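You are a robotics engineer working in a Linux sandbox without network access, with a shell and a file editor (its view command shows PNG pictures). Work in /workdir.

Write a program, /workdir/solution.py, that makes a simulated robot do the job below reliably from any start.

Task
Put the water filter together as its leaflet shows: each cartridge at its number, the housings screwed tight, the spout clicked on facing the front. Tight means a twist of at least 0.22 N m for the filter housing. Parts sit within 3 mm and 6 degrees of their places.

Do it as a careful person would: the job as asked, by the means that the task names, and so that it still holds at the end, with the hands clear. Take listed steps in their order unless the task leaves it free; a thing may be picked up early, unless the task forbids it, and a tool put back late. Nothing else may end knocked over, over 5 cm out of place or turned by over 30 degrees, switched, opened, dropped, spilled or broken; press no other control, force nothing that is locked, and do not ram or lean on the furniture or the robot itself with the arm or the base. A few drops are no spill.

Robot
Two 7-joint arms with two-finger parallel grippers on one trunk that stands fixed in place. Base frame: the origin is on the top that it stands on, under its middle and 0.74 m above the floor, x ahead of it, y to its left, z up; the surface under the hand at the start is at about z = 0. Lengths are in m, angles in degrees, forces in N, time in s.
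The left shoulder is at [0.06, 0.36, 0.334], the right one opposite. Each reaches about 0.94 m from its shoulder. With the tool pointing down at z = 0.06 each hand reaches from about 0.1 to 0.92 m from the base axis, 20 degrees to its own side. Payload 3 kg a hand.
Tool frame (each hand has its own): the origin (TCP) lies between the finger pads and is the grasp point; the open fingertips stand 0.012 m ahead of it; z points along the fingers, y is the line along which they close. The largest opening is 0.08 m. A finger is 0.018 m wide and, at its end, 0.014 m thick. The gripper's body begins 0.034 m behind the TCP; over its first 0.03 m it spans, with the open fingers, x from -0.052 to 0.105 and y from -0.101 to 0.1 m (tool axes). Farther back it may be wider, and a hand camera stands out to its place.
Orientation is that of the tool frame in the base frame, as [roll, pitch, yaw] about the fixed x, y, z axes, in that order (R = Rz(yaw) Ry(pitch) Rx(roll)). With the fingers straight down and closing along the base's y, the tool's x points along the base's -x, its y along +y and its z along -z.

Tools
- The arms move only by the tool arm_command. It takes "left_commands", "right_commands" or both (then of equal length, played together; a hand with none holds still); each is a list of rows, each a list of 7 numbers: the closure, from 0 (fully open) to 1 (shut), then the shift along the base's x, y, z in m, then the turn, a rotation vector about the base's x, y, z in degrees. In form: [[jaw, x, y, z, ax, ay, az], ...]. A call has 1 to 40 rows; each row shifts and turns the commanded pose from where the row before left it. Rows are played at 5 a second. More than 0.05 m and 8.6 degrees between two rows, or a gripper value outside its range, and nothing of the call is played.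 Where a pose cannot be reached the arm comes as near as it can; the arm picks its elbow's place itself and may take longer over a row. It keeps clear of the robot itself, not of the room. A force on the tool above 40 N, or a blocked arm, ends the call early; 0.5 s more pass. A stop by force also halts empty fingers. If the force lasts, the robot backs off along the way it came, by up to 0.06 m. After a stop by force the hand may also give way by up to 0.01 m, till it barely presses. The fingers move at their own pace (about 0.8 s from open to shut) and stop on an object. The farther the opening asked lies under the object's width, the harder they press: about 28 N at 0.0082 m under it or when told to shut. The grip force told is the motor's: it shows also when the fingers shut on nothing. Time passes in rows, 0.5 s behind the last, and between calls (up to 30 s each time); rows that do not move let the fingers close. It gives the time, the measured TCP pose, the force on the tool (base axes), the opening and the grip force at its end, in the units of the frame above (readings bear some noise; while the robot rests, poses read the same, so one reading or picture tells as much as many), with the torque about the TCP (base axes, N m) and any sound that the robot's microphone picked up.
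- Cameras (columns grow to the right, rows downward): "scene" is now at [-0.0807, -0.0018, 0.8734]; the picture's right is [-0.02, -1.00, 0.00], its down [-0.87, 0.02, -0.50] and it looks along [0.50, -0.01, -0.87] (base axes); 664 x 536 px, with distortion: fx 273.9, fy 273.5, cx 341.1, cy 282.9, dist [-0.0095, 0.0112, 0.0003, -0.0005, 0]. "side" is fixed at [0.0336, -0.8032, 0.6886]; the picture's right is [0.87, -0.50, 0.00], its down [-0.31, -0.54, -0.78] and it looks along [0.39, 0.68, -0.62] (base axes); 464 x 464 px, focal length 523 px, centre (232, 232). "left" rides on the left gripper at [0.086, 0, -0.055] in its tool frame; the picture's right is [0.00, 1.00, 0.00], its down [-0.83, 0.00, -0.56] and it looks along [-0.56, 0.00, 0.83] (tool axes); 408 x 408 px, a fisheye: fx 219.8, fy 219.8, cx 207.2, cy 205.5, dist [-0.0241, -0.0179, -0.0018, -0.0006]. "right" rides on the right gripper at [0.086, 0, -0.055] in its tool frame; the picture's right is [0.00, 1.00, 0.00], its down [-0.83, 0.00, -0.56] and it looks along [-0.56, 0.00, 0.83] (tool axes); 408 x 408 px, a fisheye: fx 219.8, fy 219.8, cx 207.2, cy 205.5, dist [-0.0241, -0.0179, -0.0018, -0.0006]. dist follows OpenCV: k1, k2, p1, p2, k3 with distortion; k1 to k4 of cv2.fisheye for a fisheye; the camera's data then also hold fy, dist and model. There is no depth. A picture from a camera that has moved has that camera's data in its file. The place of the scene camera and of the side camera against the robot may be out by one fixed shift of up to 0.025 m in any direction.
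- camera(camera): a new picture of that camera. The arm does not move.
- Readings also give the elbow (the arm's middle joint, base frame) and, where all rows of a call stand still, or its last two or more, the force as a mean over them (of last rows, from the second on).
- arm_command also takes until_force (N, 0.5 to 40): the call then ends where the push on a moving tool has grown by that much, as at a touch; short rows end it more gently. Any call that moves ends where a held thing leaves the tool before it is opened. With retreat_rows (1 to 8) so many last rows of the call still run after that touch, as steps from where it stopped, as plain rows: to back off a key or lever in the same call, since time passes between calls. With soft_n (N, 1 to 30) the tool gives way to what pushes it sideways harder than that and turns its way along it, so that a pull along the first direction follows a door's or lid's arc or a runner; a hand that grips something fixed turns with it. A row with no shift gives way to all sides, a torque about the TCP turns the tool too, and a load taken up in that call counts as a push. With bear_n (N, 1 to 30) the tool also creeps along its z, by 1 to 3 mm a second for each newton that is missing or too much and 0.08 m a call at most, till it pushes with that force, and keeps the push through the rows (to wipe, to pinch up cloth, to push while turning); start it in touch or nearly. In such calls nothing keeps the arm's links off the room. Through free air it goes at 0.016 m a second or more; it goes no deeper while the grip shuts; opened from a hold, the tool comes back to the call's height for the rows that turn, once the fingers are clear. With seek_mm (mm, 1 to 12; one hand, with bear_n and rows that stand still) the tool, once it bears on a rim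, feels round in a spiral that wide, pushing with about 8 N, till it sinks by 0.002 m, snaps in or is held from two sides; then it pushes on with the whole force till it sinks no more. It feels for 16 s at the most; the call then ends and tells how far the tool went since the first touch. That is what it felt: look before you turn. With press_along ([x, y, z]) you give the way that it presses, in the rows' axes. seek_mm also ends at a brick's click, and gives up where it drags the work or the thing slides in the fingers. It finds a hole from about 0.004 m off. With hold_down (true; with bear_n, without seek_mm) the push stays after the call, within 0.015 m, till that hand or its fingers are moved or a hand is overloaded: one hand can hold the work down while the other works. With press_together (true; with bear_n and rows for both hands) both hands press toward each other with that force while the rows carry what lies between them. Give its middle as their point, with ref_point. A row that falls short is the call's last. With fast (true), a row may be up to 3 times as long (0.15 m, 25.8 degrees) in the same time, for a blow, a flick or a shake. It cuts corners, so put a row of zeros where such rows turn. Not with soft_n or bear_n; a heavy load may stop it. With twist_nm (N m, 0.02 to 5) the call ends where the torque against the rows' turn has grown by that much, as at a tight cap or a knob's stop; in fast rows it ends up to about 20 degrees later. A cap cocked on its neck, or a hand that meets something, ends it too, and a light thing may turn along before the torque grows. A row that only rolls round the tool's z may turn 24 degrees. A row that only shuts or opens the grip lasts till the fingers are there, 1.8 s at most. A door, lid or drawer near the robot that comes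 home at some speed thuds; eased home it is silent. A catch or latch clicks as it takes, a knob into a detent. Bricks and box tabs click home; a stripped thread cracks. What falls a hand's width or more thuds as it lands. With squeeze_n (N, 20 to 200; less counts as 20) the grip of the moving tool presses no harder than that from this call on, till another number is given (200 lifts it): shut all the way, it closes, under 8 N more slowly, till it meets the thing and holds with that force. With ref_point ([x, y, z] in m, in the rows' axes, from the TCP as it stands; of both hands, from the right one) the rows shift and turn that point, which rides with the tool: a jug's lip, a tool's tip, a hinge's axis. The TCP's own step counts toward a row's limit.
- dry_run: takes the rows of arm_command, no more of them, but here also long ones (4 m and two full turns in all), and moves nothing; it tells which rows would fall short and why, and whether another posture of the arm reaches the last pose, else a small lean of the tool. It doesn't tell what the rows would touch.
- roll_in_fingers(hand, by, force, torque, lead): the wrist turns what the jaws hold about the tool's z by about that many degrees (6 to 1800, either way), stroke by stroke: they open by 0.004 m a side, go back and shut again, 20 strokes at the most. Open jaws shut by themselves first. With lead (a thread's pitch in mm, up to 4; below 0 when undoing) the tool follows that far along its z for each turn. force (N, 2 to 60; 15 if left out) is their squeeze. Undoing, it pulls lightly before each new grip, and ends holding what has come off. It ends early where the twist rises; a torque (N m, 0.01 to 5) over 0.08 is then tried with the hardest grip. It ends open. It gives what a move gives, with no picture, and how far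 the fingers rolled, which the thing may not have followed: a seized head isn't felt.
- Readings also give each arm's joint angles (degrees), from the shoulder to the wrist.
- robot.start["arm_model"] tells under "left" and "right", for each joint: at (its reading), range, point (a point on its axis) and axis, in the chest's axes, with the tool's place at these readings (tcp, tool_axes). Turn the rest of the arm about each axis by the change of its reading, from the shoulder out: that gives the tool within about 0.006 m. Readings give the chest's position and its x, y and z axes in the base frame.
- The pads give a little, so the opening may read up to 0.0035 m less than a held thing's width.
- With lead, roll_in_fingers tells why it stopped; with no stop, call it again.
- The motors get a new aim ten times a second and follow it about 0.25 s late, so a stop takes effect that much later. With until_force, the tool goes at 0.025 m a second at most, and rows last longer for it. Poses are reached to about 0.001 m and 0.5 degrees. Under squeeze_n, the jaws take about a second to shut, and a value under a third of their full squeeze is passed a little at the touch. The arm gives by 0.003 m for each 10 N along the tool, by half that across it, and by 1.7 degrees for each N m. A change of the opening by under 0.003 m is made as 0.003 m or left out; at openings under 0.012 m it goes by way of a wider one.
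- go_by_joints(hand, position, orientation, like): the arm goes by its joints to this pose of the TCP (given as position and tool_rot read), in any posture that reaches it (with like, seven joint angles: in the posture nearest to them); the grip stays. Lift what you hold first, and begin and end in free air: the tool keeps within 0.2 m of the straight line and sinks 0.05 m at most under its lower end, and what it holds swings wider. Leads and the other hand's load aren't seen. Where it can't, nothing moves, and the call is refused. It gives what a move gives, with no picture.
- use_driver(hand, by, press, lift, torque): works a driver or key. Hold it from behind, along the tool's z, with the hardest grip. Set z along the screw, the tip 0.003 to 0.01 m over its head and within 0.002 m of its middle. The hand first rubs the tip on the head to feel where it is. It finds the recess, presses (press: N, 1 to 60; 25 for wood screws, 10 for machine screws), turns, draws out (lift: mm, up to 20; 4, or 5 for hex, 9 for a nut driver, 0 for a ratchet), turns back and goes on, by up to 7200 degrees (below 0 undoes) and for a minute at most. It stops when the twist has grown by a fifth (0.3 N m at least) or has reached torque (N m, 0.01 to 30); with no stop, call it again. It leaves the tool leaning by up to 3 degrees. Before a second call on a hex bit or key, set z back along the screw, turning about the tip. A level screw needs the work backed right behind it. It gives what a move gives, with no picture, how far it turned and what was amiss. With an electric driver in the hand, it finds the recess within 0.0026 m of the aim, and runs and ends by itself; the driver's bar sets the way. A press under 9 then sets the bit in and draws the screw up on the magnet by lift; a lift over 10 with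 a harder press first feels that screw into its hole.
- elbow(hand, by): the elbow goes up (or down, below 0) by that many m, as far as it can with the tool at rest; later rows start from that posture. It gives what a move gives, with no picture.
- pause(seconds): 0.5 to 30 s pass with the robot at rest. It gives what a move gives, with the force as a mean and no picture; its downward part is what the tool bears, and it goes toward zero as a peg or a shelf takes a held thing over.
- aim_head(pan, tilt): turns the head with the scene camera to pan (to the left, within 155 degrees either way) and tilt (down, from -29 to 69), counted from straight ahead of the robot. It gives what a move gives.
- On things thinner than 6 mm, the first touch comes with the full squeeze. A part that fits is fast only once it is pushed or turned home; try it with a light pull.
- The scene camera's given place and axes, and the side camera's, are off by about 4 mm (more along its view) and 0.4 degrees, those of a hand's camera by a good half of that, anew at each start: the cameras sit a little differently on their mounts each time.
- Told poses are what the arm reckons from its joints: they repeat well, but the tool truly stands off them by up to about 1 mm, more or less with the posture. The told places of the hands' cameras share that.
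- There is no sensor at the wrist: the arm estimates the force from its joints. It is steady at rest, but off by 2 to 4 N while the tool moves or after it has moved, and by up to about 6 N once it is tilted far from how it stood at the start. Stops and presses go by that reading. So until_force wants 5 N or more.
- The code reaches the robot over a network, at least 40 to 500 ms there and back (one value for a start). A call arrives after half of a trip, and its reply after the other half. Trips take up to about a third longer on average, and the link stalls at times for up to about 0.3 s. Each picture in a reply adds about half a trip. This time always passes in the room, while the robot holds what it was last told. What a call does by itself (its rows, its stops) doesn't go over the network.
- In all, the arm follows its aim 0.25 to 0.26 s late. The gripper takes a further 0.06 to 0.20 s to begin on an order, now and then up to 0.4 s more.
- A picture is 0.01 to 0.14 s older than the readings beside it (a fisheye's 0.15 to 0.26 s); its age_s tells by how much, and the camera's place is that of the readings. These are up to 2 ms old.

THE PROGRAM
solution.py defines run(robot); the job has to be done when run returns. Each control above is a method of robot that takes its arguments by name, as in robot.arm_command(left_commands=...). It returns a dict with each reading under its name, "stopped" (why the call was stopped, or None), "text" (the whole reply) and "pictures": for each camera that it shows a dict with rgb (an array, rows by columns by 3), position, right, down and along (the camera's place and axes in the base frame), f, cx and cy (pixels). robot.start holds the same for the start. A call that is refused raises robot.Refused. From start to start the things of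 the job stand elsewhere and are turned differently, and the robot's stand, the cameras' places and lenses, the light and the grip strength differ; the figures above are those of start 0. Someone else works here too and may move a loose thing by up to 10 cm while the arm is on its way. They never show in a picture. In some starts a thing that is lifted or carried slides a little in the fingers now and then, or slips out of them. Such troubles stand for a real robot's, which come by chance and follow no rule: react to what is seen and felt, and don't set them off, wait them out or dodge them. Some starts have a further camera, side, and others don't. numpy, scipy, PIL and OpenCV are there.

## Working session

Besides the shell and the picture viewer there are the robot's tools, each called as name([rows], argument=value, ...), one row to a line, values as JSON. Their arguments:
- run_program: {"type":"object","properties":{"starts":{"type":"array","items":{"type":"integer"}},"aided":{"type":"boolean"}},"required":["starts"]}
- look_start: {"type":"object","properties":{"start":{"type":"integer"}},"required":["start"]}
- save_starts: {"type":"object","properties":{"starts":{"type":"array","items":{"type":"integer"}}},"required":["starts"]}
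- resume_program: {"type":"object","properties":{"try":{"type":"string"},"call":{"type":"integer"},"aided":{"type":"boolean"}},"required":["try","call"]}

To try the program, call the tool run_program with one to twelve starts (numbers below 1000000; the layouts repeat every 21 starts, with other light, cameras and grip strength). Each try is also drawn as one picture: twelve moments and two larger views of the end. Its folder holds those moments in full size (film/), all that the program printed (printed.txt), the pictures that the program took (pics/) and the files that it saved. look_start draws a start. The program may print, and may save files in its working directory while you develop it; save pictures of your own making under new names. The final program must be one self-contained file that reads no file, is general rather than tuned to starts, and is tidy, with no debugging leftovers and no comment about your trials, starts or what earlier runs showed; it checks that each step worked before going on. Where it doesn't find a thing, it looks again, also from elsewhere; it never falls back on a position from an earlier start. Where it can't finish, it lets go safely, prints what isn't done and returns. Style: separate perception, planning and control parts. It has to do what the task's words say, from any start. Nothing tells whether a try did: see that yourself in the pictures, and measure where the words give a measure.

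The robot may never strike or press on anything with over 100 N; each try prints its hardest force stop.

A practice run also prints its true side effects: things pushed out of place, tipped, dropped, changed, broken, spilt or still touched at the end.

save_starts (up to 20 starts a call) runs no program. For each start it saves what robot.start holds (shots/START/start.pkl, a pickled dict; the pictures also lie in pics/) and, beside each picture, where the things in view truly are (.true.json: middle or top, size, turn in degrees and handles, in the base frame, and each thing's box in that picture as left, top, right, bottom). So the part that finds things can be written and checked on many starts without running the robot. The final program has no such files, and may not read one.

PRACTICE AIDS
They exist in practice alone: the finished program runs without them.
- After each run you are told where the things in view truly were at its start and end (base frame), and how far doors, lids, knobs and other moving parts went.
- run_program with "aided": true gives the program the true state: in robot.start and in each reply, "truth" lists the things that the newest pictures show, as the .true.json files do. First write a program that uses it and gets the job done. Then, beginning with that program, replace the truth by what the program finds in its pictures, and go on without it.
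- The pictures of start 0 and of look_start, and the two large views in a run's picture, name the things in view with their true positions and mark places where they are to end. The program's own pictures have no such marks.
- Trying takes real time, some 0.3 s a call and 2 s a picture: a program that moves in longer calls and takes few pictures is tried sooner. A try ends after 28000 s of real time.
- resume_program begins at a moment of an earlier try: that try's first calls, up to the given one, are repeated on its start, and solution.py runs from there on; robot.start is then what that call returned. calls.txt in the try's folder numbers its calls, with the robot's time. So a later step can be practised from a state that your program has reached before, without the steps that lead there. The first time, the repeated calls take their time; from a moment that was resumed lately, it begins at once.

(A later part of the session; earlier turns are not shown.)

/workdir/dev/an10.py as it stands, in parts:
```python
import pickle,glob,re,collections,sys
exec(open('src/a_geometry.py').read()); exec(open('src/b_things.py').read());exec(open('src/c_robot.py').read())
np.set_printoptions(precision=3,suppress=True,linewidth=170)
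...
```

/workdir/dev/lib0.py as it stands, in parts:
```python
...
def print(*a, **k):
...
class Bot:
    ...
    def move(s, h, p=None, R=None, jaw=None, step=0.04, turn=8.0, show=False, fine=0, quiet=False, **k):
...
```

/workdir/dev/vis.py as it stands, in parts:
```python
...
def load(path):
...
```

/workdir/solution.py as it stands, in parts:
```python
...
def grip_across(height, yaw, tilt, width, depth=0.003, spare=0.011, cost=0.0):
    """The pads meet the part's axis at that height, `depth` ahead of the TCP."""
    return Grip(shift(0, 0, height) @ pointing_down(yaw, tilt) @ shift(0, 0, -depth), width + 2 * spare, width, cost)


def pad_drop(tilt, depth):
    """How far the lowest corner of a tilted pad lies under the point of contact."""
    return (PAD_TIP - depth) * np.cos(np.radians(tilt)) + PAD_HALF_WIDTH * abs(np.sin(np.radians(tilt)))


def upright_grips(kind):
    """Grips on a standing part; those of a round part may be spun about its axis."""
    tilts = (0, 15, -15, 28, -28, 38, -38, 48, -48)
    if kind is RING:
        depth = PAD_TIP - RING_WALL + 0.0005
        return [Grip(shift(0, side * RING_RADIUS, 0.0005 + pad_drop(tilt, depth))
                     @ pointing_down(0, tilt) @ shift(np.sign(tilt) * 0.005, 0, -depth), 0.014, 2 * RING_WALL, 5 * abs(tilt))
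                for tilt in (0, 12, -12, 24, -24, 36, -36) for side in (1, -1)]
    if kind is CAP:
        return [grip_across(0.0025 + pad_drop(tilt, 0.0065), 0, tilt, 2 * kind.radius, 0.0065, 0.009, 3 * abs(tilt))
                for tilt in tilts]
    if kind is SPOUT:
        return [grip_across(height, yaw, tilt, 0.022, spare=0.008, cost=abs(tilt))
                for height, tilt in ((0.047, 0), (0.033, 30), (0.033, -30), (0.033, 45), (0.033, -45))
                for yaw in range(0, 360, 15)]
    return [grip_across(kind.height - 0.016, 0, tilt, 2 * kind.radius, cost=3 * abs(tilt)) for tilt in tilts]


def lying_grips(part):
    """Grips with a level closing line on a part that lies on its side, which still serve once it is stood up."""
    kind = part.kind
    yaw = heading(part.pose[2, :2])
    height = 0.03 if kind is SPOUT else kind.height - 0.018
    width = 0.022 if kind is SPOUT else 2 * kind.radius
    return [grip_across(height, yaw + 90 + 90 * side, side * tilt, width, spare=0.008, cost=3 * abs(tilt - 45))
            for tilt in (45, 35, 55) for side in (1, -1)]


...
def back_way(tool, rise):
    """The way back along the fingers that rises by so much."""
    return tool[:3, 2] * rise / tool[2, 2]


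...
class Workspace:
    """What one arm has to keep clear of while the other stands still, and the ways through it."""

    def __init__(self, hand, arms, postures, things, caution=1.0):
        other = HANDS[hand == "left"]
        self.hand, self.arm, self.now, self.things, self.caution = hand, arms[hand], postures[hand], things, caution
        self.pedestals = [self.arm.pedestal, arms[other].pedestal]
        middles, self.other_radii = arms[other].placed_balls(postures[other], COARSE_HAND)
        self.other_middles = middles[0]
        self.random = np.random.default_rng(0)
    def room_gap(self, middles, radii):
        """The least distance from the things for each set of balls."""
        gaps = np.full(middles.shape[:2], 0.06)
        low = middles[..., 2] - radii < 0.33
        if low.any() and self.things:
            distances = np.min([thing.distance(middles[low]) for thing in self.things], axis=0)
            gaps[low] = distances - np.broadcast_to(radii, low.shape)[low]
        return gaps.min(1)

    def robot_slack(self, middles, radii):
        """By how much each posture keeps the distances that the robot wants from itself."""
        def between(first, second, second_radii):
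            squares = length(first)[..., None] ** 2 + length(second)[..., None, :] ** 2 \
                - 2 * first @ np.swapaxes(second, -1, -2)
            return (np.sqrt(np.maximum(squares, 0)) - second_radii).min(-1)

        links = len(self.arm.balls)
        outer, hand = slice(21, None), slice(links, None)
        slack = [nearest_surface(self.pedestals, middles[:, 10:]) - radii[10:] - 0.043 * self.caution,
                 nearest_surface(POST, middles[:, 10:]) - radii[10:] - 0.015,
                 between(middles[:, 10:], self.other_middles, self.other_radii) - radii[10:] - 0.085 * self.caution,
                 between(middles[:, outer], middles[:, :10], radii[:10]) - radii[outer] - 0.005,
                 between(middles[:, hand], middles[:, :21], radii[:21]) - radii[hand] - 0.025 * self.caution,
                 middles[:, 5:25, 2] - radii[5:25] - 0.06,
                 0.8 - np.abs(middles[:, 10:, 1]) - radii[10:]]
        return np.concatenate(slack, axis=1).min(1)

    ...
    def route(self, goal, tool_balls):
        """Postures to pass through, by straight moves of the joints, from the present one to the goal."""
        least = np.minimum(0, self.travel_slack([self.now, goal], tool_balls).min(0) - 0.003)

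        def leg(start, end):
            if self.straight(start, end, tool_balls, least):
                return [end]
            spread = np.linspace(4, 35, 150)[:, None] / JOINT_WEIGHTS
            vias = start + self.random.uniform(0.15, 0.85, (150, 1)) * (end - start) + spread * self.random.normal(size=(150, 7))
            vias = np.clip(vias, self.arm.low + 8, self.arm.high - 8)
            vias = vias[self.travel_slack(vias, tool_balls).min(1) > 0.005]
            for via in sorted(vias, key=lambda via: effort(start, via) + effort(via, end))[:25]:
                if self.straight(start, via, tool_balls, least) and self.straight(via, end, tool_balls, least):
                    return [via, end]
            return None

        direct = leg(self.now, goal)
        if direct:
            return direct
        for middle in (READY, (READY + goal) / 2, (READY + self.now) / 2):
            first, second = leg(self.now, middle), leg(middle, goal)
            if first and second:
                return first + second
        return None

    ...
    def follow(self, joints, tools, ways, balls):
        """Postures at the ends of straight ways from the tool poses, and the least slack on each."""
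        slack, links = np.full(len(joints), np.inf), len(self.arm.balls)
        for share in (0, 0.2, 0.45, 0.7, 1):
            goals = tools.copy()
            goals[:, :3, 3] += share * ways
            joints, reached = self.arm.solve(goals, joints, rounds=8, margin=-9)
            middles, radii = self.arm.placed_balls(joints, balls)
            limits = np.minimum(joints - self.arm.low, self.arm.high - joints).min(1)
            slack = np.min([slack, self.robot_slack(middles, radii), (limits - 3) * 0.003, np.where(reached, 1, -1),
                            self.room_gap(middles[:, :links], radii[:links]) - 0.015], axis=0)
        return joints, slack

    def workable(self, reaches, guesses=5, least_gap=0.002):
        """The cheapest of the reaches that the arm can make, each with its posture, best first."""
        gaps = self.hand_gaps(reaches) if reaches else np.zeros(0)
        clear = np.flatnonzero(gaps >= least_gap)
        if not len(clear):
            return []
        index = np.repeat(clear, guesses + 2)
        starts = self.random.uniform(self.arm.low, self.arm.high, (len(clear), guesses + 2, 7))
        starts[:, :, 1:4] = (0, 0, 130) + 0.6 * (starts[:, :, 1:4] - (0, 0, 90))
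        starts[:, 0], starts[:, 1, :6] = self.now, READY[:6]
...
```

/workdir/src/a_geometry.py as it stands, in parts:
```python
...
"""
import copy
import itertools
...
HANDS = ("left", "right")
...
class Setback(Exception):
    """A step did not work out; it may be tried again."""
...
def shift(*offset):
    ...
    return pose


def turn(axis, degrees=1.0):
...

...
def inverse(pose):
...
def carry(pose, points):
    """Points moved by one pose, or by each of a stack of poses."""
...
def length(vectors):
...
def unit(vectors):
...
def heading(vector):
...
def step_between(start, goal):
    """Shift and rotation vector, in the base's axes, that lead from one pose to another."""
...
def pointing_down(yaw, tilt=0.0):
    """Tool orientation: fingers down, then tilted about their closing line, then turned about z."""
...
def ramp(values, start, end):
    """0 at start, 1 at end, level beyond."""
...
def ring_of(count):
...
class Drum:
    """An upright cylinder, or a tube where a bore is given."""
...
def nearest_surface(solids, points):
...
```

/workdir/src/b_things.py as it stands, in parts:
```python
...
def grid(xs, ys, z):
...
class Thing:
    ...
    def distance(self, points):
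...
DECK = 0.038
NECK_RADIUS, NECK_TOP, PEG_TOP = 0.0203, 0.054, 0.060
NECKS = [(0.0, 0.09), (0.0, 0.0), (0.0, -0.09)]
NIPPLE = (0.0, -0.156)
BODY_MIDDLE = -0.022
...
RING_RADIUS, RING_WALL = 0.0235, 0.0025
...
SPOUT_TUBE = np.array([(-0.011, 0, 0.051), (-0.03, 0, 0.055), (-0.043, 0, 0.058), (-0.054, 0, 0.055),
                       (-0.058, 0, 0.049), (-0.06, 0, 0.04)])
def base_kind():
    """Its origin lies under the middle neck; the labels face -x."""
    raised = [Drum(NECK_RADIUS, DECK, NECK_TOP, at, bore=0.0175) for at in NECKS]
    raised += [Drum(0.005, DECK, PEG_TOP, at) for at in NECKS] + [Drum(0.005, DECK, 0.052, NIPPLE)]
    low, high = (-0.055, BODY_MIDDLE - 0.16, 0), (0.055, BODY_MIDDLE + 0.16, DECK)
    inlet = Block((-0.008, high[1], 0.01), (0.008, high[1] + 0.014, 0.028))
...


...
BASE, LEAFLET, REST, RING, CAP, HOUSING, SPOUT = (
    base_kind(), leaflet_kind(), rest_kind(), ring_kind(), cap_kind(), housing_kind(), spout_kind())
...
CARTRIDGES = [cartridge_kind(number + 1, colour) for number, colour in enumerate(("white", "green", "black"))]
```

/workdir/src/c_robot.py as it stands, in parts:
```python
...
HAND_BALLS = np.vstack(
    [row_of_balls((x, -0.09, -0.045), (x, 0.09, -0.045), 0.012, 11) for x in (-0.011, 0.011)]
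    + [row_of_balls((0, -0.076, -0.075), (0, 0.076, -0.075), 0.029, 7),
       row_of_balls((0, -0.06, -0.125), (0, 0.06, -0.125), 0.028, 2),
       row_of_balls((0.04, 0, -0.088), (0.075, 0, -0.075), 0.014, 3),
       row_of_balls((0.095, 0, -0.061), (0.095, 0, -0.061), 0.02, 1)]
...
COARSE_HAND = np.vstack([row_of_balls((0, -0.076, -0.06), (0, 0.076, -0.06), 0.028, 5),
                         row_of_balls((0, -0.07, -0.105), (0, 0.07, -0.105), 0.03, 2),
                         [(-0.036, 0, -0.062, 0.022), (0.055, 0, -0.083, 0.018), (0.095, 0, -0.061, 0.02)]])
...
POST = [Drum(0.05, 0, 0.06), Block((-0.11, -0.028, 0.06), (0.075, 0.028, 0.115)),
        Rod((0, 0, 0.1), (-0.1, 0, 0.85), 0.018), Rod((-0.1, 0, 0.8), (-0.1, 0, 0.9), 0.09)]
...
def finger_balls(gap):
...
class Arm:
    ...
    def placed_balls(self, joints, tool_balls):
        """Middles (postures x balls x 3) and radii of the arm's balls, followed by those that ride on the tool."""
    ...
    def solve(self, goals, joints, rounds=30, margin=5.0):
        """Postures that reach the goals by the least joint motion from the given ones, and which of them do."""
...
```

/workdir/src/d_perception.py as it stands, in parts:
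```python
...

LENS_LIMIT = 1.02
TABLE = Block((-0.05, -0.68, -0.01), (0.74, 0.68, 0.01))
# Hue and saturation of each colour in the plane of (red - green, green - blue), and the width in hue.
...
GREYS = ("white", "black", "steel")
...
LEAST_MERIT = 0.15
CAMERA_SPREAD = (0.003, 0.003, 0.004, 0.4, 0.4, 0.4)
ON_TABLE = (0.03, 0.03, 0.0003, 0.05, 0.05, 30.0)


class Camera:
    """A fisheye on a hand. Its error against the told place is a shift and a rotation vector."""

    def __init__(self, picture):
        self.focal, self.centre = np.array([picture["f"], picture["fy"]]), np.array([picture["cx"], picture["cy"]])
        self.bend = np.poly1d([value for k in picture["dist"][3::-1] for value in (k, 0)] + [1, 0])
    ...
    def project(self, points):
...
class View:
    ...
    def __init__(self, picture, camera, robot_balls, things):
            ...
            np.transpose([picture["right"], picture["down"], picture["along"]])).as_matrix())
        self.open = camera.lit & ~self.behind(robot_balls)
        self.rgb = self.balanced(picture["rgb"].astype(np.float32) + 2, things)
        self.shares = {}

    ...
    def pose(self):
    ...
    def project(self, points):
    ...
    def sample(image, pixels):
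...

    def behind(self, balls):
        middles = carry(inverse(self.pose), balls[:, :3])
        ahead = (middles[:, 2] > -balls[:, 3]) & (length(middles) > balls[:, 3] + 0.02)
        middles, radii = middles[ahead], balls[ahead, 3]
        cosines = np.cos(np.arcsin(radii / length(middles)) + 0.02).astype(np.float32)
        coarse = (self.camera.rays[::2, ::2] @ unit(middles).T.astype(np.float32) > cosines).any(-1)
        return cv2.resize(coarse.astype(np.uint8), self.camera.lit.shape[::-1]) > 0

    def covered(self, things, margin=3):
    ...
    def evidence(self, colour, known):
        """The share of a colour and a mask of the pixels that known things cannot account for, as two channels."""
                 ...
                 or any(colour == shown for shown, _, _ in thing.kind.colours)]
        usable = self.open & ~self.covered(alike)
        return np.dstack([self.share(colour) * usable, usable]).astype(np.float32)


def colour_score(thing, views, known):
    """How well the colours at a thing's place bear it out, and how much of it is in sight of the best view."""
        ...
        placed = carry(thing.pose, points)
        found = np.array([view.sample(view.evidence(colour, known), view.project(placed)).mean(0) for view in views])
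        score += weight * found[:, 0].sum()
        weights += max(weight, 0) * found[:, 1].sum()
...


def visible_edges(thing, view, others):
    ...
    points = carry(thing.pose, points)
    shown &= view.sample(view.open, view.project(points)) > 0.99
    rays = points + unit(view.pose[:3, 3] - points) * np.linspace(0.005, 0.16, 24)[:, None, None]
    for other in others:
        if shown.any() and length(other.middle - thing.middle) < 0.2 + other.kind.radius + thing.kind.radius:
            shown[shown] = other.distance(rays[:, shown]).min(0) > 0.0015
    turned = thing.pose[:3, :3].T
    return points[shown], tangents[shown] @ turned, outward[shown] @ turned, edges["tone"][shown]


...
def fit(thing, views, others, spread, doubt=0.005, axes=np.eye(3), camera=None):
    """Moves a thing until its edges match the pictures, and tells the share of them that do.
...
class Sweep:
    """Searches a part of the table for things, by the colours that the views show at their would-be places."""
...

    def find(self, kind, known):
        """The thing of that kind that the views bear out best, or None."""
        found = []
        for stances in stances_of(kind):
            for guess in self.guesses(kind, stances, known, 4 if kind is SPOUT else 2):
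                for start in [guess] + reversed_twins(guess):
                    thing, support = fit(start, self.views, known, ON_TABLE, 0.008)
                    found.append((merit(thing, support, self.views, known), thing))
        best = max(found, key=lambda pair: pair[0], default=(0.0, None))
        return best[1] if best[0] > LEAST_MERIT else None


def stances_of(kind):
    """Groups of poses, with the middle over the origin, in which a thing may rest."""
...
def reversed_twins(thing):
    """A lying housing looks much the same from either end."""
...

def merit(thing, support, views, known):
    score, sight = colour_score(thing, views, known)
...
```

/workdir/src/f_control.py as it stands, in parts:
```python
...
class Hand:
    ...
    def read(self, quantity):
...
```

```bash
cd /workdir && ls runs/020_start22/pics | wc -l; wc -l runs/020_start22/calls.txt; head -c 900 runs/020_start22/calls.txt; cat dev/lib0.py | sed -n 1,45p; cat util_truth.py; python -c "
import pickle
D=pickle.load(open('runs/020_start22/shots.pkl','rb')); print(D['truth'][0]); print(D['shots'][0]['reading'].keys()); print(D['shots'][0]['reading']['text'][:1500])"
```

```text
56
91 runs/020_start22/calls.txt
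1 0.8 s arm_command
2 2.2 s arm_command
3 4.4 s go_by_joints
4 4.6 s camera
5 6.2 s go_by_joints
6 6.4 s camera
7 8.9 s go_by_joints
8 9.1 s camera
9 12.1 s go_by_joints
10 14.1 s go_by_joints
11 14.4 s camera
12 17.5 s go_by_joints
13 17.8 s camera
14 20.6 s go_by_joints
15 20.8 s camera
16 22.8 s arm_command
17 26.6 s go_by_joints
18 26.9 s camera
19 27.2 s dry_run
20 29.2 s arm_command
21 30.1 s arm_command
22 31.0 s arm_command
23 31.3 s camera
24 33.3 s arm_command
25 35.1 s arm_command
26 37.1 s go_by_joints
27 37.3 s camera
28 37.7 s dry_run
29 39.4 s arm_command
30 40.3 s arm_command
31 41.3 s arm_command
32 41.5 s camera
33 43.4 s arm_command
34 44.5 s arm_command
35 47.1 s go_by_joints
36 47.3 s camera
37 47.6 s dry_run
38 50.0 s arm_command
39 50.9 s arm_command
40 51.9 s arm_command
41 52.1 s camera
42 54.5 s arm_command
43 55.7 s arm_command
44 57.1 s go_by_joints
45 57.3 s import numpy as np, pickle, time, builtins
from scipy.spatial.transform import Rotation as Rot
DOWN = np.diag([-1.0, 1.0, -1.0])
_log = open('log.txt', 'w')
def print(*a, **k):
    builtins.print(*a, file=_log, flush=True)
def rz(a): return Rot.from_euler('z', a, degrees=True).as_matrix()
def ry(a): return Rot.from_euler('y', a, degrees=True).as_matrix()
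def rx(a): return Rot.from_euler('x', a, degrees=True).as_matrix()
def down(yaw=0.0, pitch=0.0): return rz(yaw) @ ry(pitch) @ DOWN
def J(w): return 1 - w / 0.08
def extra(rep):
    return {k: v for k, v in rep.items() if not k.startswith(('stop', 'left_', 'right_', 'chest', 'head', 'left j', 'right j')) and k not in ('text', 'truth', 'pictures', 'time_s', 'arm_model') and v is not None}
class Bot:
    def __init__(s, robot):
        s.r = robot; s.last = robot.start; s.truth = robot.start.get('truth')
        s.jaw = {h: max(0, 1 - s.last[h + '_finger_gap'] / 0.08) for h in ('left', 'right')}
        s.aim = {h: s.pose(h) for h in ('left', 'right')}
    def take(s, rep, show=False):
        s.last = rep
        if rep.get('truth'): s.truth = rep['truth']
        if show: print(rep['text'])
        elif extra(rep) or rep['stopped']: print('  >>', rep['stopped'] or '', extra(rep))
        return rep
    def pose(s, h):
        return np.array(s.last[h + '_position']), Rot.from_euler('xyz', s.last[h + '_tool_rot'], degrees=True).as_matrix()
    def sync(s, h): s.aim[h] = s.pose(h)
    def st(s, h, tag=''):
        r = s.last
        print(tag, h[0], r[h + '_position'], r[h + '_tool_rot'], 'F', r[h + '_ft_force'], 'M', r[h + '_moment'], 'gap', r[h + '_finger_gap'], r[h + '_grip_force'], 't', r['time_s'])
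    def cmd(s, h, rows, show=False, **k):
        rows = [[float(v) for v in r] for r in rows]
        s.jaw[h] = rows[-1][0]
        rep = s.take(s.r.arm_command(**{h + '_commands': rows}, **k), show)
        p, R = s.aim[h]
        for r in rows: p = p + r[1:4]; R = Rot.from_rotvec(r[4:7], degrees=True).as_matrix() @ R
        s.aim[h] = (p, R)
        if rep['stopped'] or 'bear_n' in k or 'soft_n' in k: s.sync(h)
        return rep
    def move(s, h, p=None, R=None, jaw=None, step=0.04, turn=8.0, show=False, fine=0, quiet=False, **k):
        if np.linalg.norm(s.aim[h][0] - s.pose(h)[0]) > 0.0015 and np.linalg.norm(s.last[h + '_ft_force']) < 4: s.sync(h)
        p0, R0 = s.aim[h]
        p = p0 if p is None else np.array(p, float); R = R0 if R is None else R
        d = p - p0; w = Rot.from_matrix(R @ R0.T).as_rotvec(degrees=True)
        n = int(max(1, np.ceil(np.linalg.norm(d) / step), np.ceil(np.linalg.norm(w) / turn)))
import json,glob
def truth(s):
    out={}
    for f in glob.glob(f'/workdir/shots/{s}/pics/*.true.json'):
        for x in json.load(open(f))['things']:
            out[(x['name'],tuple(x['centre']))]=x
    return sorted(out.values(),key=lambda x:(x['name'],x['centre']))
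{'name': 'sealing ring', 'centre': [0.305, 0.334, 0.021], 'size': [0.052, 0.052, 0.005], 'yaw': -90.0, 'tilt': 0, 'foot_top_z': [0.018, 0.023]}
dict_keys(['stopped', 'text', 'time_s', 'left_position', 'left_tool_rot', 'left_ft_force', 'left_moment', 'left_finger_gap', 'left_grip_force', 'left_joint angles', 'left_elbow', 'right_position', 'right_tool_rot', 'right_ft_force', 'right_moment', 'right_finger_gap', 'right_grip_force', 'right_joint angles', 'right_elbow', 'chest position', 'chest axes', 'head pan, tilt'])
time_s: 4.4
left_position: [0.4571, 0.5114, 0.3799]
left_tool_rot: [180.0, 0.0, -179.9]
left_ft_force: [1.6, -0.3, 0.1]
left_moment: [-0.07, 0.14, -0.01]
left_finger_gap: 0.08
left_grip_force: 0.1
left_joint angles: [-22.0, -23.3, 1.0, 135.7, 0.4, 67.7, -21.2]
left_elbow: [0.0148, 0.34, 0.657]
right_position: [0.4598, -0.4207, 0.3593]
right_tool_rot: [-179.9, -21.9, -180.0]
right_ft_force: [0.1, 1.6, -0.5]
right_moment: [-0.16, -0.05, 0.02]
right_finger_gap: 0.08
right_grip_force: 0.1
right_joint angles: [-3.7, -12.2, -3.3, 125.5, -3.3, 88.5, -6.1]
right_elbow: [0.073, -0.366, 0.6598]
chest position: [-0.0003, 0.0, 0.3338]
chest axes: [[1.0, -0.0003, 0.0], [0.0003, 1.0, 0.0], [0.0, 0.0, 1.0]]
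head pan, tilt: [10.9, 63.2]
```

```bash
cd /workdir && cp -r src /tmp/src_v0 && python - <<'EOF'
import re
def sub(path, old, new, count=1):
    s=open(path).read(); assert old in s, (path, old); open(path,'w').write(s.replace(old,new,count))
b='src/b_things.py'
s=open(b).read().rstrip()+'''


class Seat:
    """Where a part belongs, in the base's frame, and from how far above it the part begins to engage."""

    def __init__(self, name, kind, at, floor, entry):
        self.name, self.kind, self.pose, self.entry = name, kind, shift(*at, floor), entry - floor


CARTRIDGE_TOP, CAP_TOP, THREAD_LENGTH, THREAD_PITCH = 0.133, 0.139, 0.009, 0.003
SEATS = ([Seat(f"ring {n}", RING, at, DECK, PEG_TOP) for n, at in enumerate(NECKS, 1)]
         + [Seat(kind.name, kind, at, DECK, PEG_TOP) for kind, at in zip(CARTRIDGES, NECKS)]
         + [Seat(f"cap {n}", CAP, at, CAP_TOP - CAP.height, CARTRIDGE_TOP) for n, at in enumerate(NECKS, 1)]
         + [Seat(f"housing {n}", HOUSING, at, DECK + RING.height, CAP_TOP) for n, at in enumerate(NECKS, 1)]
         + [Seat("spout", SPOUT, NIPPLE, DECK, NIPPLE_TOP)])


'''
s=s.replace("NIPPLE = (0.0, -0.156)","NIPPLE, NIPPLE_TOP = (0.0, -0.155), 0.052").replace("Drum(0.005, DECK, 0.052, NIPPLE)","Drum(0.005, DECK, NIPPLE_TOP, NIPPLE)")
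open(b,'w').write(s)

d='src/d_perception.py'
sub(d,'''        self.open = camera.lit & ~self.behind(robot_balls)
''','''        self.range = self.range_up_to(robot_balls) * camera.lit
        self.open = self.range >= FAR
''')
sub(d,'''    def behind(self, balls):
        middles = carry(inverse(self.pose), balls[:, :3])
        ahead = (middles[:, 2] > -balls[:, 3]) & (length(middles) > balls[:, 3] + 0.02)
        middles, radii = middles[ahead], balls[ahead, 3]
        cosines = np.cos(np.arcsin(radii / length(middles)) + 0.02).astype(np.float32)
        coarse = (self.camera.rays[::2, ::2] @ unit(middles).T.astype(np.float32) > cosines).any(-1)
        return cv2.resize(coarse.astype(np.uint8), self.camera.lit.shape[::-1]) > 0
''','''    def range_up_to(self, balls):
        """For each pixel, how far the line of sight runs before it meets one of the balls."""
        middles = carry(inverse(self.pose), balls[:, :3])
        ahead = (middles[:, 2] > -balls[:, 3]) & (length(middles) > balls[:, 3] + 0.02)
        middles, radii = middles[ahead].astype(np.float32), balls[ahead, 3].astype(np.float32)
        met = self.camera.rays[::2, ::2] @ unit(middles).T > np.cos(np.arcsin(radii / length(middles)) + 0.02)
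        coarse = np.where(met, length(middles) - radii / 2, FAR).min(-1)
        return cv2.resize(coarse, self.camera.lit.shape[::-1], interpolation=cv2.INTER_NEAREST)

    def shows(self, points, others):
        """Which of the points neither the robot nor one of the other things hides."""
        ways = self.pose[:3, 3] - points
        shown = self.sample(self.range, self.project(points)) > length(ways)
        rays = points + unit(ways) * np.minimum(np.linspace(0.005, 0.16, 24)[:, None], length(ways))[..., None]
        for other in others:
            if shown.any() and length(points - other.middle).min() < 0.2 + other.kind.radius:
                shown[shown] = other.distance(rays[:, shown]).min(0) > 0.0015
        return shown
''')
sub(d,'''        usable = self.open & ~self.covered(alike)
''','''        usable = (self.open | (self.share(colour) > 0.5) & (colour not in GREYS)) & ~self.covered(alike)
''')
sub(d,'''        found = np.array([view.sample(view.evidence(colour, known), view.project(placed)).mean(0) for view in views])
''','''        found = np.array([view.shows(placed, known) @ view.sample(view.evidence(colour, known), view.project(placed))
                          for view in views]) / len(placed)
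''')
sub(d,'''    shown &= view.sample(view.open, view.project(points)) > 0.99
    rays = points + unit(view.pose[:3, 3] - points) * np.linspace(0.005, 0.16, 24)[:, None, None]
    for other in others:
        if shown.any() and length(other.middle - thing.middle) < 0.2 + other.kind.radius + thing.kind.radius:
            shown[shown] = other.distance(rays[:, shown]).min(0) > 0.0015
''','''    if shown.any():
        shown[shown] = view.shows(points[shown], others)
''')
sub(d,"LENS_LIMIT = 1.02\n","LENS_LIMIT, FAR = 1.02, 1.5\n")
sub(d,'''    def find(self, kind, known):
        """The thing of that kind that the views bear out best, or None."""
        found = []
        for stances in stances_of(kind):
            for guess in self.guesses(kind, stances, known, 4 if kind is SPOUT else 2):
                for start in [guess] + reversed_twins(guess):
                    thing, support = fit(start, self.views, known, ON_TABLE, 0.008)
                    found.append((merit(thing, support, self.views, known), thing))
        best = max(found, key=lambda pair: pair[0], default=(0.0, None))
        return best[1] if best[0] > LEAST_MERIT else None
''','''    def find(self, kind, known, expected=None):
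        """The thing of that kind that the views bear out best, or None. An expected one is given some preference."""
        count = 4 if kind.colours[0][0] in GREYS else 2
        guesses = [guess for stances in stances_of(kind) for guess in self.guesses(kind, stances, known, count)]
        guesses += [twin for guess in guesses for twin in reversed_twins(guess)]
        found = [judged(guess, self.views, known, ON_TABLE, 0.008) for guess in guesses]
        if expected:
            merit, thing = judged(expected, self.views, known, ON_TABLE, 0.004)
            found.append((1.5 * merit, thing))
        return best_of(found)
''')
s=open(d).read()
s=s[:s.index("def merit(")]+'''def judged(guess, views, known, spread, doubt, axes=np.eye(3)):
    """The merit of a guess once it is fitted, from 0 to 1, and the fitted thing."""
    thing, support = fit(guess, views, known, spread, doubt, axes)
    score, sight = colour_score(thing, views, known)
    return max(score, 0) * support * ramp(sight, 0.1, 0.4), thing


def best_of(judgements):
    merit, thing = max(judgements, key=lambda pair: pair[0], default=(0.0, None))
    return thing if merit > LEAST_MERIT else None


def find_in_hand(load, tool, view, known):
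    """A held part's pose in the tool's frame, as the hand's own camera shows it, or None."""
    guesses = [Thing(load.kind, tool @ slide @ load.pose) for slide in SLIDES]
    spread = RING_IN_HAND if load.kind is RING else IN_HAND
    found = [judged(guess, [view], known, spread, 0.003, tool[:3, :3]) for guess in guesses]
    thing = best_of(found + [(1.2 * found[0][0], found[0][1])])
    return thing and Thing(load.kind, inverse(tool) @ thing.pose)


class Scene:
    """What stands on the table, as far as the pictures have shown it."""

    def __init__(self):
        self.base, self.fixtures, self.loose, self.filled = None, [], [], []

    def place_of(self, seat):
        return self.base.pose @ seat.pose

    def mounted(self, but=None):
        return [Thing(seat.kind, self.place_of(seat)) for seat in self.filled if seat is not but]

    def things(self, but=None):
        if not self.base:
            return []
        return [thing for thing in [self.base] + self.fixtures + self.loose if thing is not but] + self.mounted(but)

    def find_fixtures(self, views):
        sweep = Sweep(views)
        base = sweep.find(BASE, [], self.base)
        leaflet = base and sweep.find(LEAFLET, [base])
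        if not leaflet:
            raise Setback("the base and its leaflet were not seen")
        self.base, self.fixtures = base, [leaflet]

    def calibrate(self, camera, views):
        """Finds how a camera sits on its hand, from views of the base from several sides."""
        for doubt in (0.008, 0.003):
            self.base, _ = fit(self.base, views, self.mounted(), ON_TABLE, doubt, camera=camera)

    def find_parts(self, views, held):
        """Looks for all parts that are neither mounted nor held; the colourful ones first, since they are the surest."""
        self.find_fixtures(views)
        sweep, self.loose = Sweep(views), []
        self.fixtures += filter(None, [sweep.find(REST, self.things())])
        wanted = [seat.kind for seat in SEATS if seat not in self.filled]
        for kind in held:
            wanted.remove(kind)
        for kind in sorted(wanted, key=SEARCH_ORDER.index):
            self.loose += filter(None, [sweep.find(kind, self.things())])

    def track(self, part, view):
        """Brings a loose part's pose up to date, and forgets the part if it is nowhere near."""
        found = Sweep([view], part.middle, 0.13).find(part.kind, self.things(but=part), part)
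        if not found:
            self.loose.remove(part)
            raise Setback(f"the {part.kind.name} is no longer where it was")
        part.pose = found.pose

    def track_neighbours(self, middle, view, held=()):
        """Follows the loose parts around a place if they have plainly left their spots."""
        for part in self.loose:
            others = self.things(but=part) + list(held)
            if length(part.middle - middle) < 0.25:
                score, sight = colour_score(part, [view], others)
                if sight > 0.6 and score < 0.15:
                    found = Sweep([view], part.middle, 0.13).find(part.kind, others, part)
                    part.pose = found.pose if found else part.pose

    def track_base(self, view, held=()):
        base, support = fit(self.base, [view], self.things(but=self.base) + list(held), BASE_AT_REST, 0.003)
        if support < 0.35:
            raise Setback("the base is not where it was")
        self.base = base

    def inspect(self, seat, view):
        """The part on a seat, with its pose in the seat's frame, or None if there is none."""
        place = self.place_of(seat)
        guesses = [Thing(seat.kind, place @ stance) for stance in stances_on(seat)]
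        thing = best_of([judged(guess, [view], self.things(but=seat), ON_SEAT, 0.003) for guess in guesses])
        return thing and Thing(seat.kind, inverse(place) @ thing.pose)


def stances_on(seat):
    """Poses, in a seat's frame, in which a part may have come to rest on it."""
    if seat.kind is RING:
        cocked = shift(0, 0, 0.0095) @ turn(Y, 20) @ shift(-RING.middle)
        return [np.eye(4), shift(0, 0, NECK_TOP - DECK)] + [turn(Z, yaw) @ cocked for yaw in range(0, 360, 45)]
    return [shift(0, 0, height) for height in np.arange(0, min(seat.entry, 0.025), 0.004)]


'''
s=s.replace('''ON_TABLE = (0.03, 0.03, 0.0003, 0.05, 0.05, 30.0)
''','''ON_TABLE = (0.03, 0.03, 0.0003, 0.05, 0.05, 30.0)
BASE_AT_REST = (0.002, 0.002, 0.0002, 0.02, 0.02, 0.5)
ON_SEAT = (0.0007, 0.0007, 0.005, 5.0, 5.0, 10.0)
IN_HAND = (0.002, 0.0003, 0.002, 0.3, 2.0, 1.0)
RING_IN_HAND = (0.002, 0.0004, 0.002, 4.0, 4.0, 4.0)
SLIDES = [np.eye(4), shift(0, 0, 0.005), shift(0.005, 0, 0), shift(-0.005, 0, 0), turn(Y, 8), turn(Y, -8)]
SEARCH_ORDER = [HOUSING, CAP, RING, CARTRIDGES[1], CARTRIDGES[2], CARTRIDGES[0], SPOUT]
''')
open(d,'w').write(s)
EOF
cat > src/e_planning.py <<'EOF'
# ======================================================================================
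# Planning
# ======================================================================================

CLUTTER_TOP = 0.115
WALLS = 0.78
LIFT = 0.15
CARRYING_HEIGHT = 0.17
PAD_TIP, PAD_HALF_WIDTH = 0.012, 0.009
STEEPEST = -0.4
CAUTIONS = (1.0, 0.7, 0.45)
SPINS = [turn(Z, yaw) for yaw in range(0, 360, 15)]
JOINT_WEIGHTS = np.array([1.0, 1.0, 1.0, 1.0, 0.8, 0.6, 0.35])
READY = np.array([10.0, -20.0, 0.0, 125.0, 0.0, 75.0, -45.0])


def grip_width(kind):
    return {RING: 2 * RING_WALL, SPOUT: 0.022}.get(kind, 2 * kind.radius)


def grip_opening(kind):
    return grip_width(kind) + 2 * {RING: 0.0045, SPOUT: 0.008}.get(kind, 0.009)


class Grip:
    """A way to hold a part: the tool's pose in the part's frame, and a cost."""

    def __init__(self, kind, tool, cost=0.0):
        self.kind, self.tool, self.cost = kind, tool, cost
        self.hand_balls = np.vstack([HAND_BALLS, finger_balls(grip_opening(kind))])
        self.load_balls = load_balls(Thing(kind, inverse(tool)))

    @property
    def is_clear(self):
        """Whether the open hand gets into this grip without touching the part."""
        way = self.hand_balls[:, :3] - np.linspace(0, 0.06, 9)[:, None, None] * Z
        return (nearest_surface(self.kind.solids, carry(self.tool, way)) - self.hand_balls[:, 3]).min() > 0.002


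def grip_across(kind, height, yaw, tilt, depth=0.003, cost=0.0):
    """The pads meet the part's axis at that height, `depth` ahead of the TCP."""
    return Grip(kind, shift(0, 0, height) @ pointing_down(yaw, tilt) @ shift(0, 0, -depth), cost)


def pad_drop(tilt, depth):
    """How far the lowest corner of a tilted pad lies under the point of contact."""
    return (PAD_TIP - depth) * np.cos(np.radians(tilt)) + PAD_HALF_WIDTH * abs(np.sin(np.radians(tilt)))


@functools.cache
def upright_grips(kind):
    """Grips on a standing part; those of a round part may be spun about its axis."""
    tilts = (0, 15, -15, 28, -28, 38, -38, 48, -48)
    if kind is RING:
        depth = PAD_TIP - RING_WALL + 0.0005
        return [Grip(RING, shift(0, side * RING_RADIUS, 0.0005 + pad_drop(tilt, depth)) @ pointing_down(0, tilt)
                     @ shift(np.sign(tilt) * 0.005, 0, -depth), 12 * abs(tilt))
                for tilt in (0, 12, -12, 24, -24, 36, -36) for side in (1, -1)]
    if kind is CAP:
        return [grip_across(CAP, 0.0025 + pad_drop(tilt, 0.0065), 0, tilt, 0.0065, 4 * abs(tilt)) for tilt in tilts]
    if kind is SPOUT:
        grips = [grip_across(SPOUT, height, yaw, tilt, 0.005, 2 * abs(tilt) + 2 * abs(yaw % 180 - 90))
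                 for height, tilt in ((0.047, 0), (0.047, 25), (0.047, -25), (0.047, 40), (0.047, -40), (0.03, 45),
                                      (0.03, -45)) for yaw in range(0, 360, 15)]
        return [grip for grip in grips if grip.is_clear]
    return [grip_across(kind, kind.height - 0.016, 0, tilt, cost=4 * abs(tilt)) for tilt in tilts]


def lying_grips(part):
    """Grips with a level closing line on a part that lies on its side, which still serve once it is stood up."""
    kind, upward = part.kind, heading(part.pose[2, :2])
    height, depth = (0.03, 0.0065) if kind is SPOUT else (kind.height - 0.018, 0.003)
    return [grip_across(kind, height, upward + yaw, side * tilt, depth, 3 * abs(tilt - 45))
            for tilt in (45, 35, 28, 55, 62) for yaw, side in ((0, 1), (180, -1))]


def grips_on(part):
    return upright_grips(part.kind) if part.lean < 45 else lying_grips(part)


def load_balls(load):
    """Balls that cover a held part, in the frame in which its pose is given."""
    kind = load.kind
    if kind is RING:
        balls = np.c_[ring_of(10) * RING_RADIUS + RING_WALL * Z, np.full(10, 0.004)]
    else:
        radius = min(0.45 * kind.radius, kind.height / 2)
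        levels = np.linspace(radius, kind.height - radius, int(kind.height / 0.02) + 1)
        balls = np.vstack([np.c_[ring_of(6) * (kind.radius - radius) + z * Z, np.full(6, radius)] for z in levels])
    if kind is SPOUT:
        balls = np.vstack([balls, np.c_[SPOUT_TUBE, np.full(len(SPOUT_TUBE), 0.005)]])
    return np.c_[carry(load.pose, balls[:, :3]), balls[:, 3]]


class Reach:
    """A tool pose at work with the straight ways in and out, and once planned the arm and its posture to start from."""

    def __init__(self, tool, way_in, way_out, hand_balls, cost=0.0, grip=None, part=None, target=None):
        self.tool, self.way_in, self.way_out, self.hand_balls, self.cost = tool, way_in, way_out, hand_balls, cost
        self.grip, self.part, self.target = grip, part, target
        self.hand = self.joints = None


def back_way(tool, rise):
    """The way back along the fingers that rises by so much."""
    return tool[:3, 2] * rise / tool[2, 2]


def spun(pose, kind):
    return [pose @ spin for spin in SPINS] if kind.symmetric else [pose]


def pick_reaches(part, grips):
    poses = spun(part.pose, part.kind) if part.lean < 45 else [part.pose]
    tools = [(grip, pose @ grip.tool) for grip, pose in itertools.product(grips, poses)]
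    return [Reach(tool, back_way(tool, LIFT), back_way(tool, LIFT), grip.hand_balls, grip.cost, grip, part)
            for grip, tool in tools if tool[2, 2] < STEEPEST]


def place_reaches(grip, targets):
    """Ways to set the held part straight down at one of the target poses."""
    tools = [(target, target @ grip.tool) for target in targets]
    return [Reach(tool, (CARRYING_HEIGHT - target[2, 3]) * Z, back_way(tool, max(0.07, LIFT + PAD_TIP - tool[2, 3])),
                  grip.hand_balls, grip=grip, target=target) for target, tool in tools if tool[2, 2] < STEEPEST]


def bare_reaches(tools, opening, rise):
    """Ways for the empty hand straight down to one of the tool poses."""
    return [Reach(tool, rise * Z, rise * Z, np.vstack([HAND_BALLS, finger_balls(opening)]), cost) for tool, cost in tools]


def lookout(hand, side, turn_count=0):
    """A tool pose high above the table from which the hand's camera sees much of it; each turn has other ones."""
    x, yaw, tilt = ((0.46, 0, 22), (0.36, 25, 5), (0.52, -20, 30), (0.4, 0, 10))[turn_count % 4]
    sign = 1 if hand == "left" else -1
    return shift(x, sign * side, 0.36) @ pointing_down(sign * yaw, tilt)


def effort(start, end):
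    return length((end - start) * JOINT_WEIGHTS)


class Workspace:
    """What one arm has to keep clear of while the other stands still, and the ways through it."""

    def __init__(self, hand, arms, postures, things, caution=1.0):
        other = HANDS[hand == "left"]
        self.hand, self.arm, self.now, self.things, self.caution = hand, arms[hand], postures[hand], things, caution
        self.pedestals = [self.arm.pedestal, arms[other].pedestal]
        middles, self.other_radii = arms[other].placed_balls(postures[other], COARSE_HAND)
        self.other_middles = middles[0]
        self.random = np.random.default_rng(0)

    def room_gap(self, middles, radii):
        """The least distance from the things for each set of balls."""
        gaps = np.full(middles.shape[:2], 0.06)
        low = middles[..., 2] - radii < 0.33
        if low.any() and self.things:
            distances = np.min([thing.distance(middles[low]) for thing in self.things], axis=0)
            gaps[low] = distances - np.broadcast_to(radii, low.shape)[low]
        return gaps.min(1)

    def robot_slack(self, middles, radii):
        """By how much each posture keeps the distances that the robot wants from itself."""
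        def between(first, second, second_radii):
            squares = length(first)[..., None] ** 2 + length(second)[..., None, :] ** 2 \
                - 2 * first @ np.swapaxes(second, -1, -2)
            return (np.sqrt(np.maximum(squares, 0)) - second_radii).min(-1)

        links = len(self.arm.balls)
        outer, hand = slice(21, None), slice(links, None)
        slack = [nearest_surface(self.pedestals, middles[:, 10:]) - radii[10:] - 0.043 * self.caution,
                 nearest_surface(POST, middles[:, 10:]) - radii[10:] - 0.015,
                 between(middles[:, 10:], self.other_middles, self.other_radii) - radii[10:] - 0.085 * self.caution,
                 between(middles[:, outer], middles[:, :10], radii[:10]) - radii[outer] - 0.005,
                 between(middles[:, hand], middles[:, :21], radii[:21]) - radii[hand] - 0.025 * self.caution,
                 middles[:, 5:25, 2] - radii[5:25] - 0.06,
                 WALLS - np.abs(middles[:, 10:, :2]).max(-1) - radii[10:]]
        return np.concatenate(slack, axis=1).min(1)

    def travel_slack(self, joints, tool_balls):
        middles, radii = self.arm.placed_balls(joints, np.vstack([COARSE_HAND, tool_balls]))
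        height = (middles[:, 5:, 2] - radii[5:]).min(1) - CLUTTER_TOP
        return np.c_[self.robot_slack(middles, radii), self.room_gap(middles, radii) - 0.02, height]

    def straight(self, start, goal, tool_balls, least):
        joints = np.linspace(start, goal, int(np.abs(goal - start).max() / 2) + 2)
        return all((self.travel_slack(part, tool_balls) >= least).all() for part in (joints[::5], joints))

    def route(self, goal, tool_balls):
        """Postures to pass through, by straight moves of the joints, from the present one to the goal."""
        least = np.minimum(0, self.travel_slack([self.now, goal], tool_balls).min(0) - 0.003)

        def leg(start, end):
            if self.straight(start, end, tool_balls, least):
                return [end]
            spread = np.linspace(4, 35, 150)[:, None] / JOINT_WEIGHTS * self.random.normal(size=(150, 7))
            vias = start + self.random.uniform(0.15, 0.85, (150, 1)) * (end - start) + spread
            vias = np.clip(vias, self.arm.low + 8, self.arm.high - 8)
            vias = vias[self.travel_slack(vias, tool_balls).min(1) > 0.005]
            for via in sorted(vias, key=lambda via: effort(start, via) + effort(via, end))[:25]:
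                if self.straight(start, via, tool_balls, least) and self.straight(via, end, tool_balls, least):
                    return [via, end]
            return None

        direct = leg(self.now, goal)
        if direct:
            return direct
        for middle in (READY, (READY + goal) / 2, (READY + self.now) / 2):
            first, second = leg(self.now, middle), leg(middle, goal)
            if first and second:
                return first + second
        return None

    def hand_gaps(self, reaches):
        """The least distance from everything, on the way out of each reach, of the open hand and of what it picks up."""
        def gaps_along(shares, balls_of):
            middles = np.concatenate([carry(reach.tool, balls_of(reach)[:, :3]) + np.outer(shares, reach.way_out)[:, None]
                                      for reach in reaches])
            return self.room_gap(middles, balls_of(reaches[0])[:, 3]).reshape(len(reaches), -1).min(1)

        gaps = gaps_along((0, 0.08, 0.16, 0.3, 0.5, 0.75, 1), lambda reach: reach.hand_balls)
        if reaches[0].part:
            gaps = np.minimum(gaps, gaps_along(np.linspace(0.1, 0.8, 6), lambda reach: reach.grip.load_balls) + 0.002)
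        heights = [(carry(reach.tool, HAND_BALLS[:, :3])[:, 2] - HAND_BALLS[:, 3]).min() for reach in reaches]
        return np.minimum(gaps, np.array(heights) - 0.003)

    def follow(self, joints, tools, ways, balls):
        """Postures at the ends of straight ways from the tool poses, and the least slack on each."""
        slack, links = np.full(len(joints), np.inf), len(self.arm.balls)
        for share in (0, 0.2, 0.45, 0.7, 1):
            goals = tools.copy()
            goals[:, :3, 3] += share * ways
            joints, reached = self.arm.solve(goals, joints, rounds=8, margin=-9)
            middles, radii = self.arm.placed_balls(joints, balls)
            limits = np.minimum(joints - self.arm.low, self.arm.high - joints).min(1)
            slack = np.min([slack, self.robot_slack(middles, radii), (limits - 3) * 0.003, np.where(reached, 1, -1),
                            self.room_gap(middles[:, :links], radii[:links]) - 0.015], axis=0)
        return joints, slack

    def workable(self, reaches, guesses=5, wanted=8):
        """The cheapest of the reaches that the arm can make, each with its posture, best first."""
        gaps = self.hand_gaps(reaches) if reaches else np.zeros(0)
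        clear = np.flatnonzero(gaps >= 0.002)
        if not len(clear):
            return []
        index = np.repeat(clear, guesses + 2)
        starts = self.random.uniform(self.arm.low, self.arm.high, (len(clear), guesses + 2, 7))
        starts[:, :, 1:4] = (0, 0, 130) + 0.6 * (starts[:, :, 1:4] - (0, 0, 90))
        starts[:, 0], starts[:, 1, :6] = self.now, READY[:6]
        tools, ways_in, ways_out, costs = (np.array([getattr(reaches[i], name) for i in index])
                                           for name in ("tool", "way_in", "way_out", "cost"))
        halfway = tools.copy()
        halfway[:, :3, 3] += ways_in / 2
        joints, reached = self.arm.solve(halfway, starts.reshape(-1, 7))
        costs = costs + 0.5 * effort(self.now, joints) + effort(READY, joints) + 12000 * np.maximum(0, 0.014 - gaps[index])
        order = [k for k in np.argsort(costs) if reached[k]]
        balls, options = np.vstack([COARSE_HAND, reaches[0].hand_balls[len(HAND_BALLS)::2]]), []
        while order and len(options) < wanted:
            batch, order = order[:5 * wanted + 10], order[5 * wanted + 10:]
            entry, slack_in = self.follow(joints[batch], tools[batch], ways_in[batch], balls)
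            _, slack_out = self.follow(joints[batch], tools[batch], ways_out[batch], balls)
            for k, slack, posture in zip(batch, np.minimum(slack_in, slack_out), entry):
                if slack > 0:
                    option = copy.copy(reaches[index[k]])
                    option.hand, option.joints = self.hand, posture
                    option.cost = costs[k] + 3000 * max(0, 0.02 - slack)
                    options.append(option)
        return sorted(options, key=lambda option: option.cost)


def cheapest(reaches):
    return min(filter(None, reaches), key=lambda reach: reach.cost, default=None)


class Planner:
    """Chooses the part, the arm, the grip and the posture for each move. The arm that is not in use is parked."""

    def __init__(self, scene, hands):
        self.scene, self.hands, self.failed, self.seatings = scene, hands, [], {}
        self.arms = {name: hand.arm for name, hand in hands.items()}
        self.parking = {name: arm.solve(lookout(name, 0.42), READY)[0][0] for name, arm in self.arms.items()}

    def workspace(self, hand, caution, ignored=()):
        things = [thing for thing in self.scene.things() if thing not in ignored]
        return Workspace(hand, self.arms, {**self.parking, hand: self.hands[hand].joints}, things, caution)

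    def route(self, hand, goal):
        postures = {name: each.joints for name, each in self.hands.items()}
        load = self.hands[hand].load
        balls = np.vstack([finger_balls(self.hands[hand].gap)] + ([load_balls(load)] if load else []))
        for caution in CAUTIONS:
            route = Workspace(hand, self.arms, postures, self.scene.things(), caution).route(goal, balls)
            if route:
                return route
        raise Setback(f"there is no clear way for the {hand} arm")

    def best(self, hand, reaches, caution, ignored=()):
        """The cheapest of the reaches that can be made; those like one that has failed cost more."""
        for reach, failed in itertools.product(reaches, self.failed):
            if failed.hand == hand and length(reach.tool[:3, 3] - failed.tool[:3, 3]) < 0.02:
                reach.cost += 300 * ramp(length(step_between(reach.tool, failed.tool)[3:]), 60, 10)
        return cheapest(self.workspace(hand, caution, ignored).workable(reaches))

    def best_at_any_caution(self, hands, reaches_for, ignored=()):
        for caution in CAUTIONS:
            reach = cheapest(self.best(hand, reaches_for(), caution, ignored) for hand in hands)
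            if reach:
                return reach
        return None

    def out_of_the_way(self, part):
        """A part and its support do not count as obstacles to picking it up."""
        return [part] + [thing for thing in self.scene.fixtures if thing.kind is REST and part.kind is RING]

    def is_clear(self, reach):
        ignored = self.out_of_the_way(reach.part) if reach.part else ()
        return self.workspace(reach.hand, 1.0, ignored).hand_gaps([reach])[0] > 0

    def seat_targets(self, seat):
        return spun(shift(0, 0, seat.entry + 0.004 if seat.kind is RING else 0) @ self.scene.place_of(seat), seat.kind)

    def seating(self, hand, grip, seat, caution):
        key = hand, grip.tool.tobytes(), caution
        if key not in self.seatings:
            self.seatings[key] = self.best(hand, place_reaches(grip, self.seat_targets(seat)), caution)
        return self.seatings[key]

    def direct_pick(self, part, seat, caution, ignored=()):
        """The best way to pick a part up in a grip in which it can be seated."""
        picks = []
        for hand in HANDS:
            grips = [copy.copy(grip) for grip in grips_on(part) if self.seating(hand, grip, seat, caution)]
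            for grip in grips:
                grip.cost += self.seating(hand, grip, seat, caution).cost
            picks.append(self.best(hand, pick_reaches(part, grips), caution, self.out_of_the_way(part) + list(ignored)))
        return cheapest(picks)

    def free_spots(self, ignored):
        """Roomy places on the table near the base, best first."""
        spots = grid(np.arange(0.16, 0.6, 0.02), np.arange(-0.5, 0.51, 0.02), 0.01)
        solids = [thing for thing in self.scene.things() if thing not in ignored] + POST
        room = np.minimum(nearest_surface(solids, spots),
                          nearest_surface([arm.pedestal for arm in self.arms.values()], spots) - 0.08)
        costs, chosen = 0.15 * length(spots - self.scene.base.middle) - np.minimum(room, 0.12), []
        for index in np.argsort(costs):
            if len(chosen) < 6 and room[index] > 0.07 and all(length(spots[index] - spot) > 0.08 for spot in chosen):
                chosen.append(spots[index] * (1, 1, 0))
        return chosen

    def staging(self, hand, grip, seat, caution, part=None):
        """A way to stand a part up on a free spot from where, if it is the one for the seat, it can be seated."""
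        for spot in self.free_spots([]):
            reaches = place_reaches(grip, [shift(spot) @ spin for spin in SPINS])
            for _ in range(1 if grip.kind.symmetric else 4):
                reach = self.best(hand, reaches, caution, [part])
                if not reach:
                    break
                if grip.kind is not seat.kind or self.direct_pick(Thing(grip.kind, reach.target), seat, caution, [part]):
                    return reach
                reaches = [other for other in reaches if other.target[:3, 0] @ reach.target[:3, 0] < 0.8]
        return None

    def staged_pick(self, part, seat, caution):
        """The best way to pick a part up in a grip in which it can be stood up elsewhere."""
        grips = {hand: list(grips_on(part)) for hand in HANDS}
        for _ in range(12):
            pick = cheapest(self.best(hand, pick_reaches(part, grips[hand]), caution, self.out_of_the_way(part))
                            for hand in HANDS)
            if not pick or self.staging(pick.hand, pick.grip, seat, caution, part):
                return pick
            grips[pick.hand].remove(pick.grip)
        return None

    def clearing_pick(self, part, seat, caution):
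        """The best way to pick up a neighbour that keeps the hands from a part, or else the nearest that can be had."""
        neighbours = sorted((other for other in self.scene.loose if other is not part),
                            key=lambda other: length(other.middle - part.middle))[:3]

        def frees(other):
            reaches, ignored = pick_reaches(part, grips_on(part)), self.out_of_the_way(part) + [other]
            return any(self.workspace(hand, caution, ignored).workable(reaches) for hand in HANDS)

        for other in sorted(neighbours, key=frees, reverse=True):
            pick = length(other.middle - part.middle) < 0.2 and self.staged_pick(other, seat, caution)
            if pick:
                return pick
        return None

    def next_pick(self, seat):
        parts, self.seatings = [part for part in self.scene.loose if part.kind is seat.kind], {}
        for plan, caution in itertools.product((self.direct_pick, self.staged_pick, self.clearing_pick), CAUTIONS):
            pick = cheapest(plan(part, seat, caution) for part in parts)
            if pick:
                return pick
        raise Setback(f"no {seat.kind.name} is within reach")

    def next_place(self, hand, seat):
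        """The way to seat what a hand holds, with True, or else to stand it up on the table, with False."""
        load, self.seatings = self.hands[hand].load, {}
        grip = Grip(load.kind, inverse(load.pose))
        for seated, caution in itertools.product((True, False)[load.kind is not seat.kind:], CAUTIONS):
            reach = (self.seating if seated else self.staging)(hand, grip, seat, caution)
            if reach:
                return reach, seated
        raise Setback(f"there is no place for the {load.kind.name}")


EOF
sed -i 's/^import copy$/import copy\nimport functools/' src/a_geometry.py
```

```text
(no output)
```

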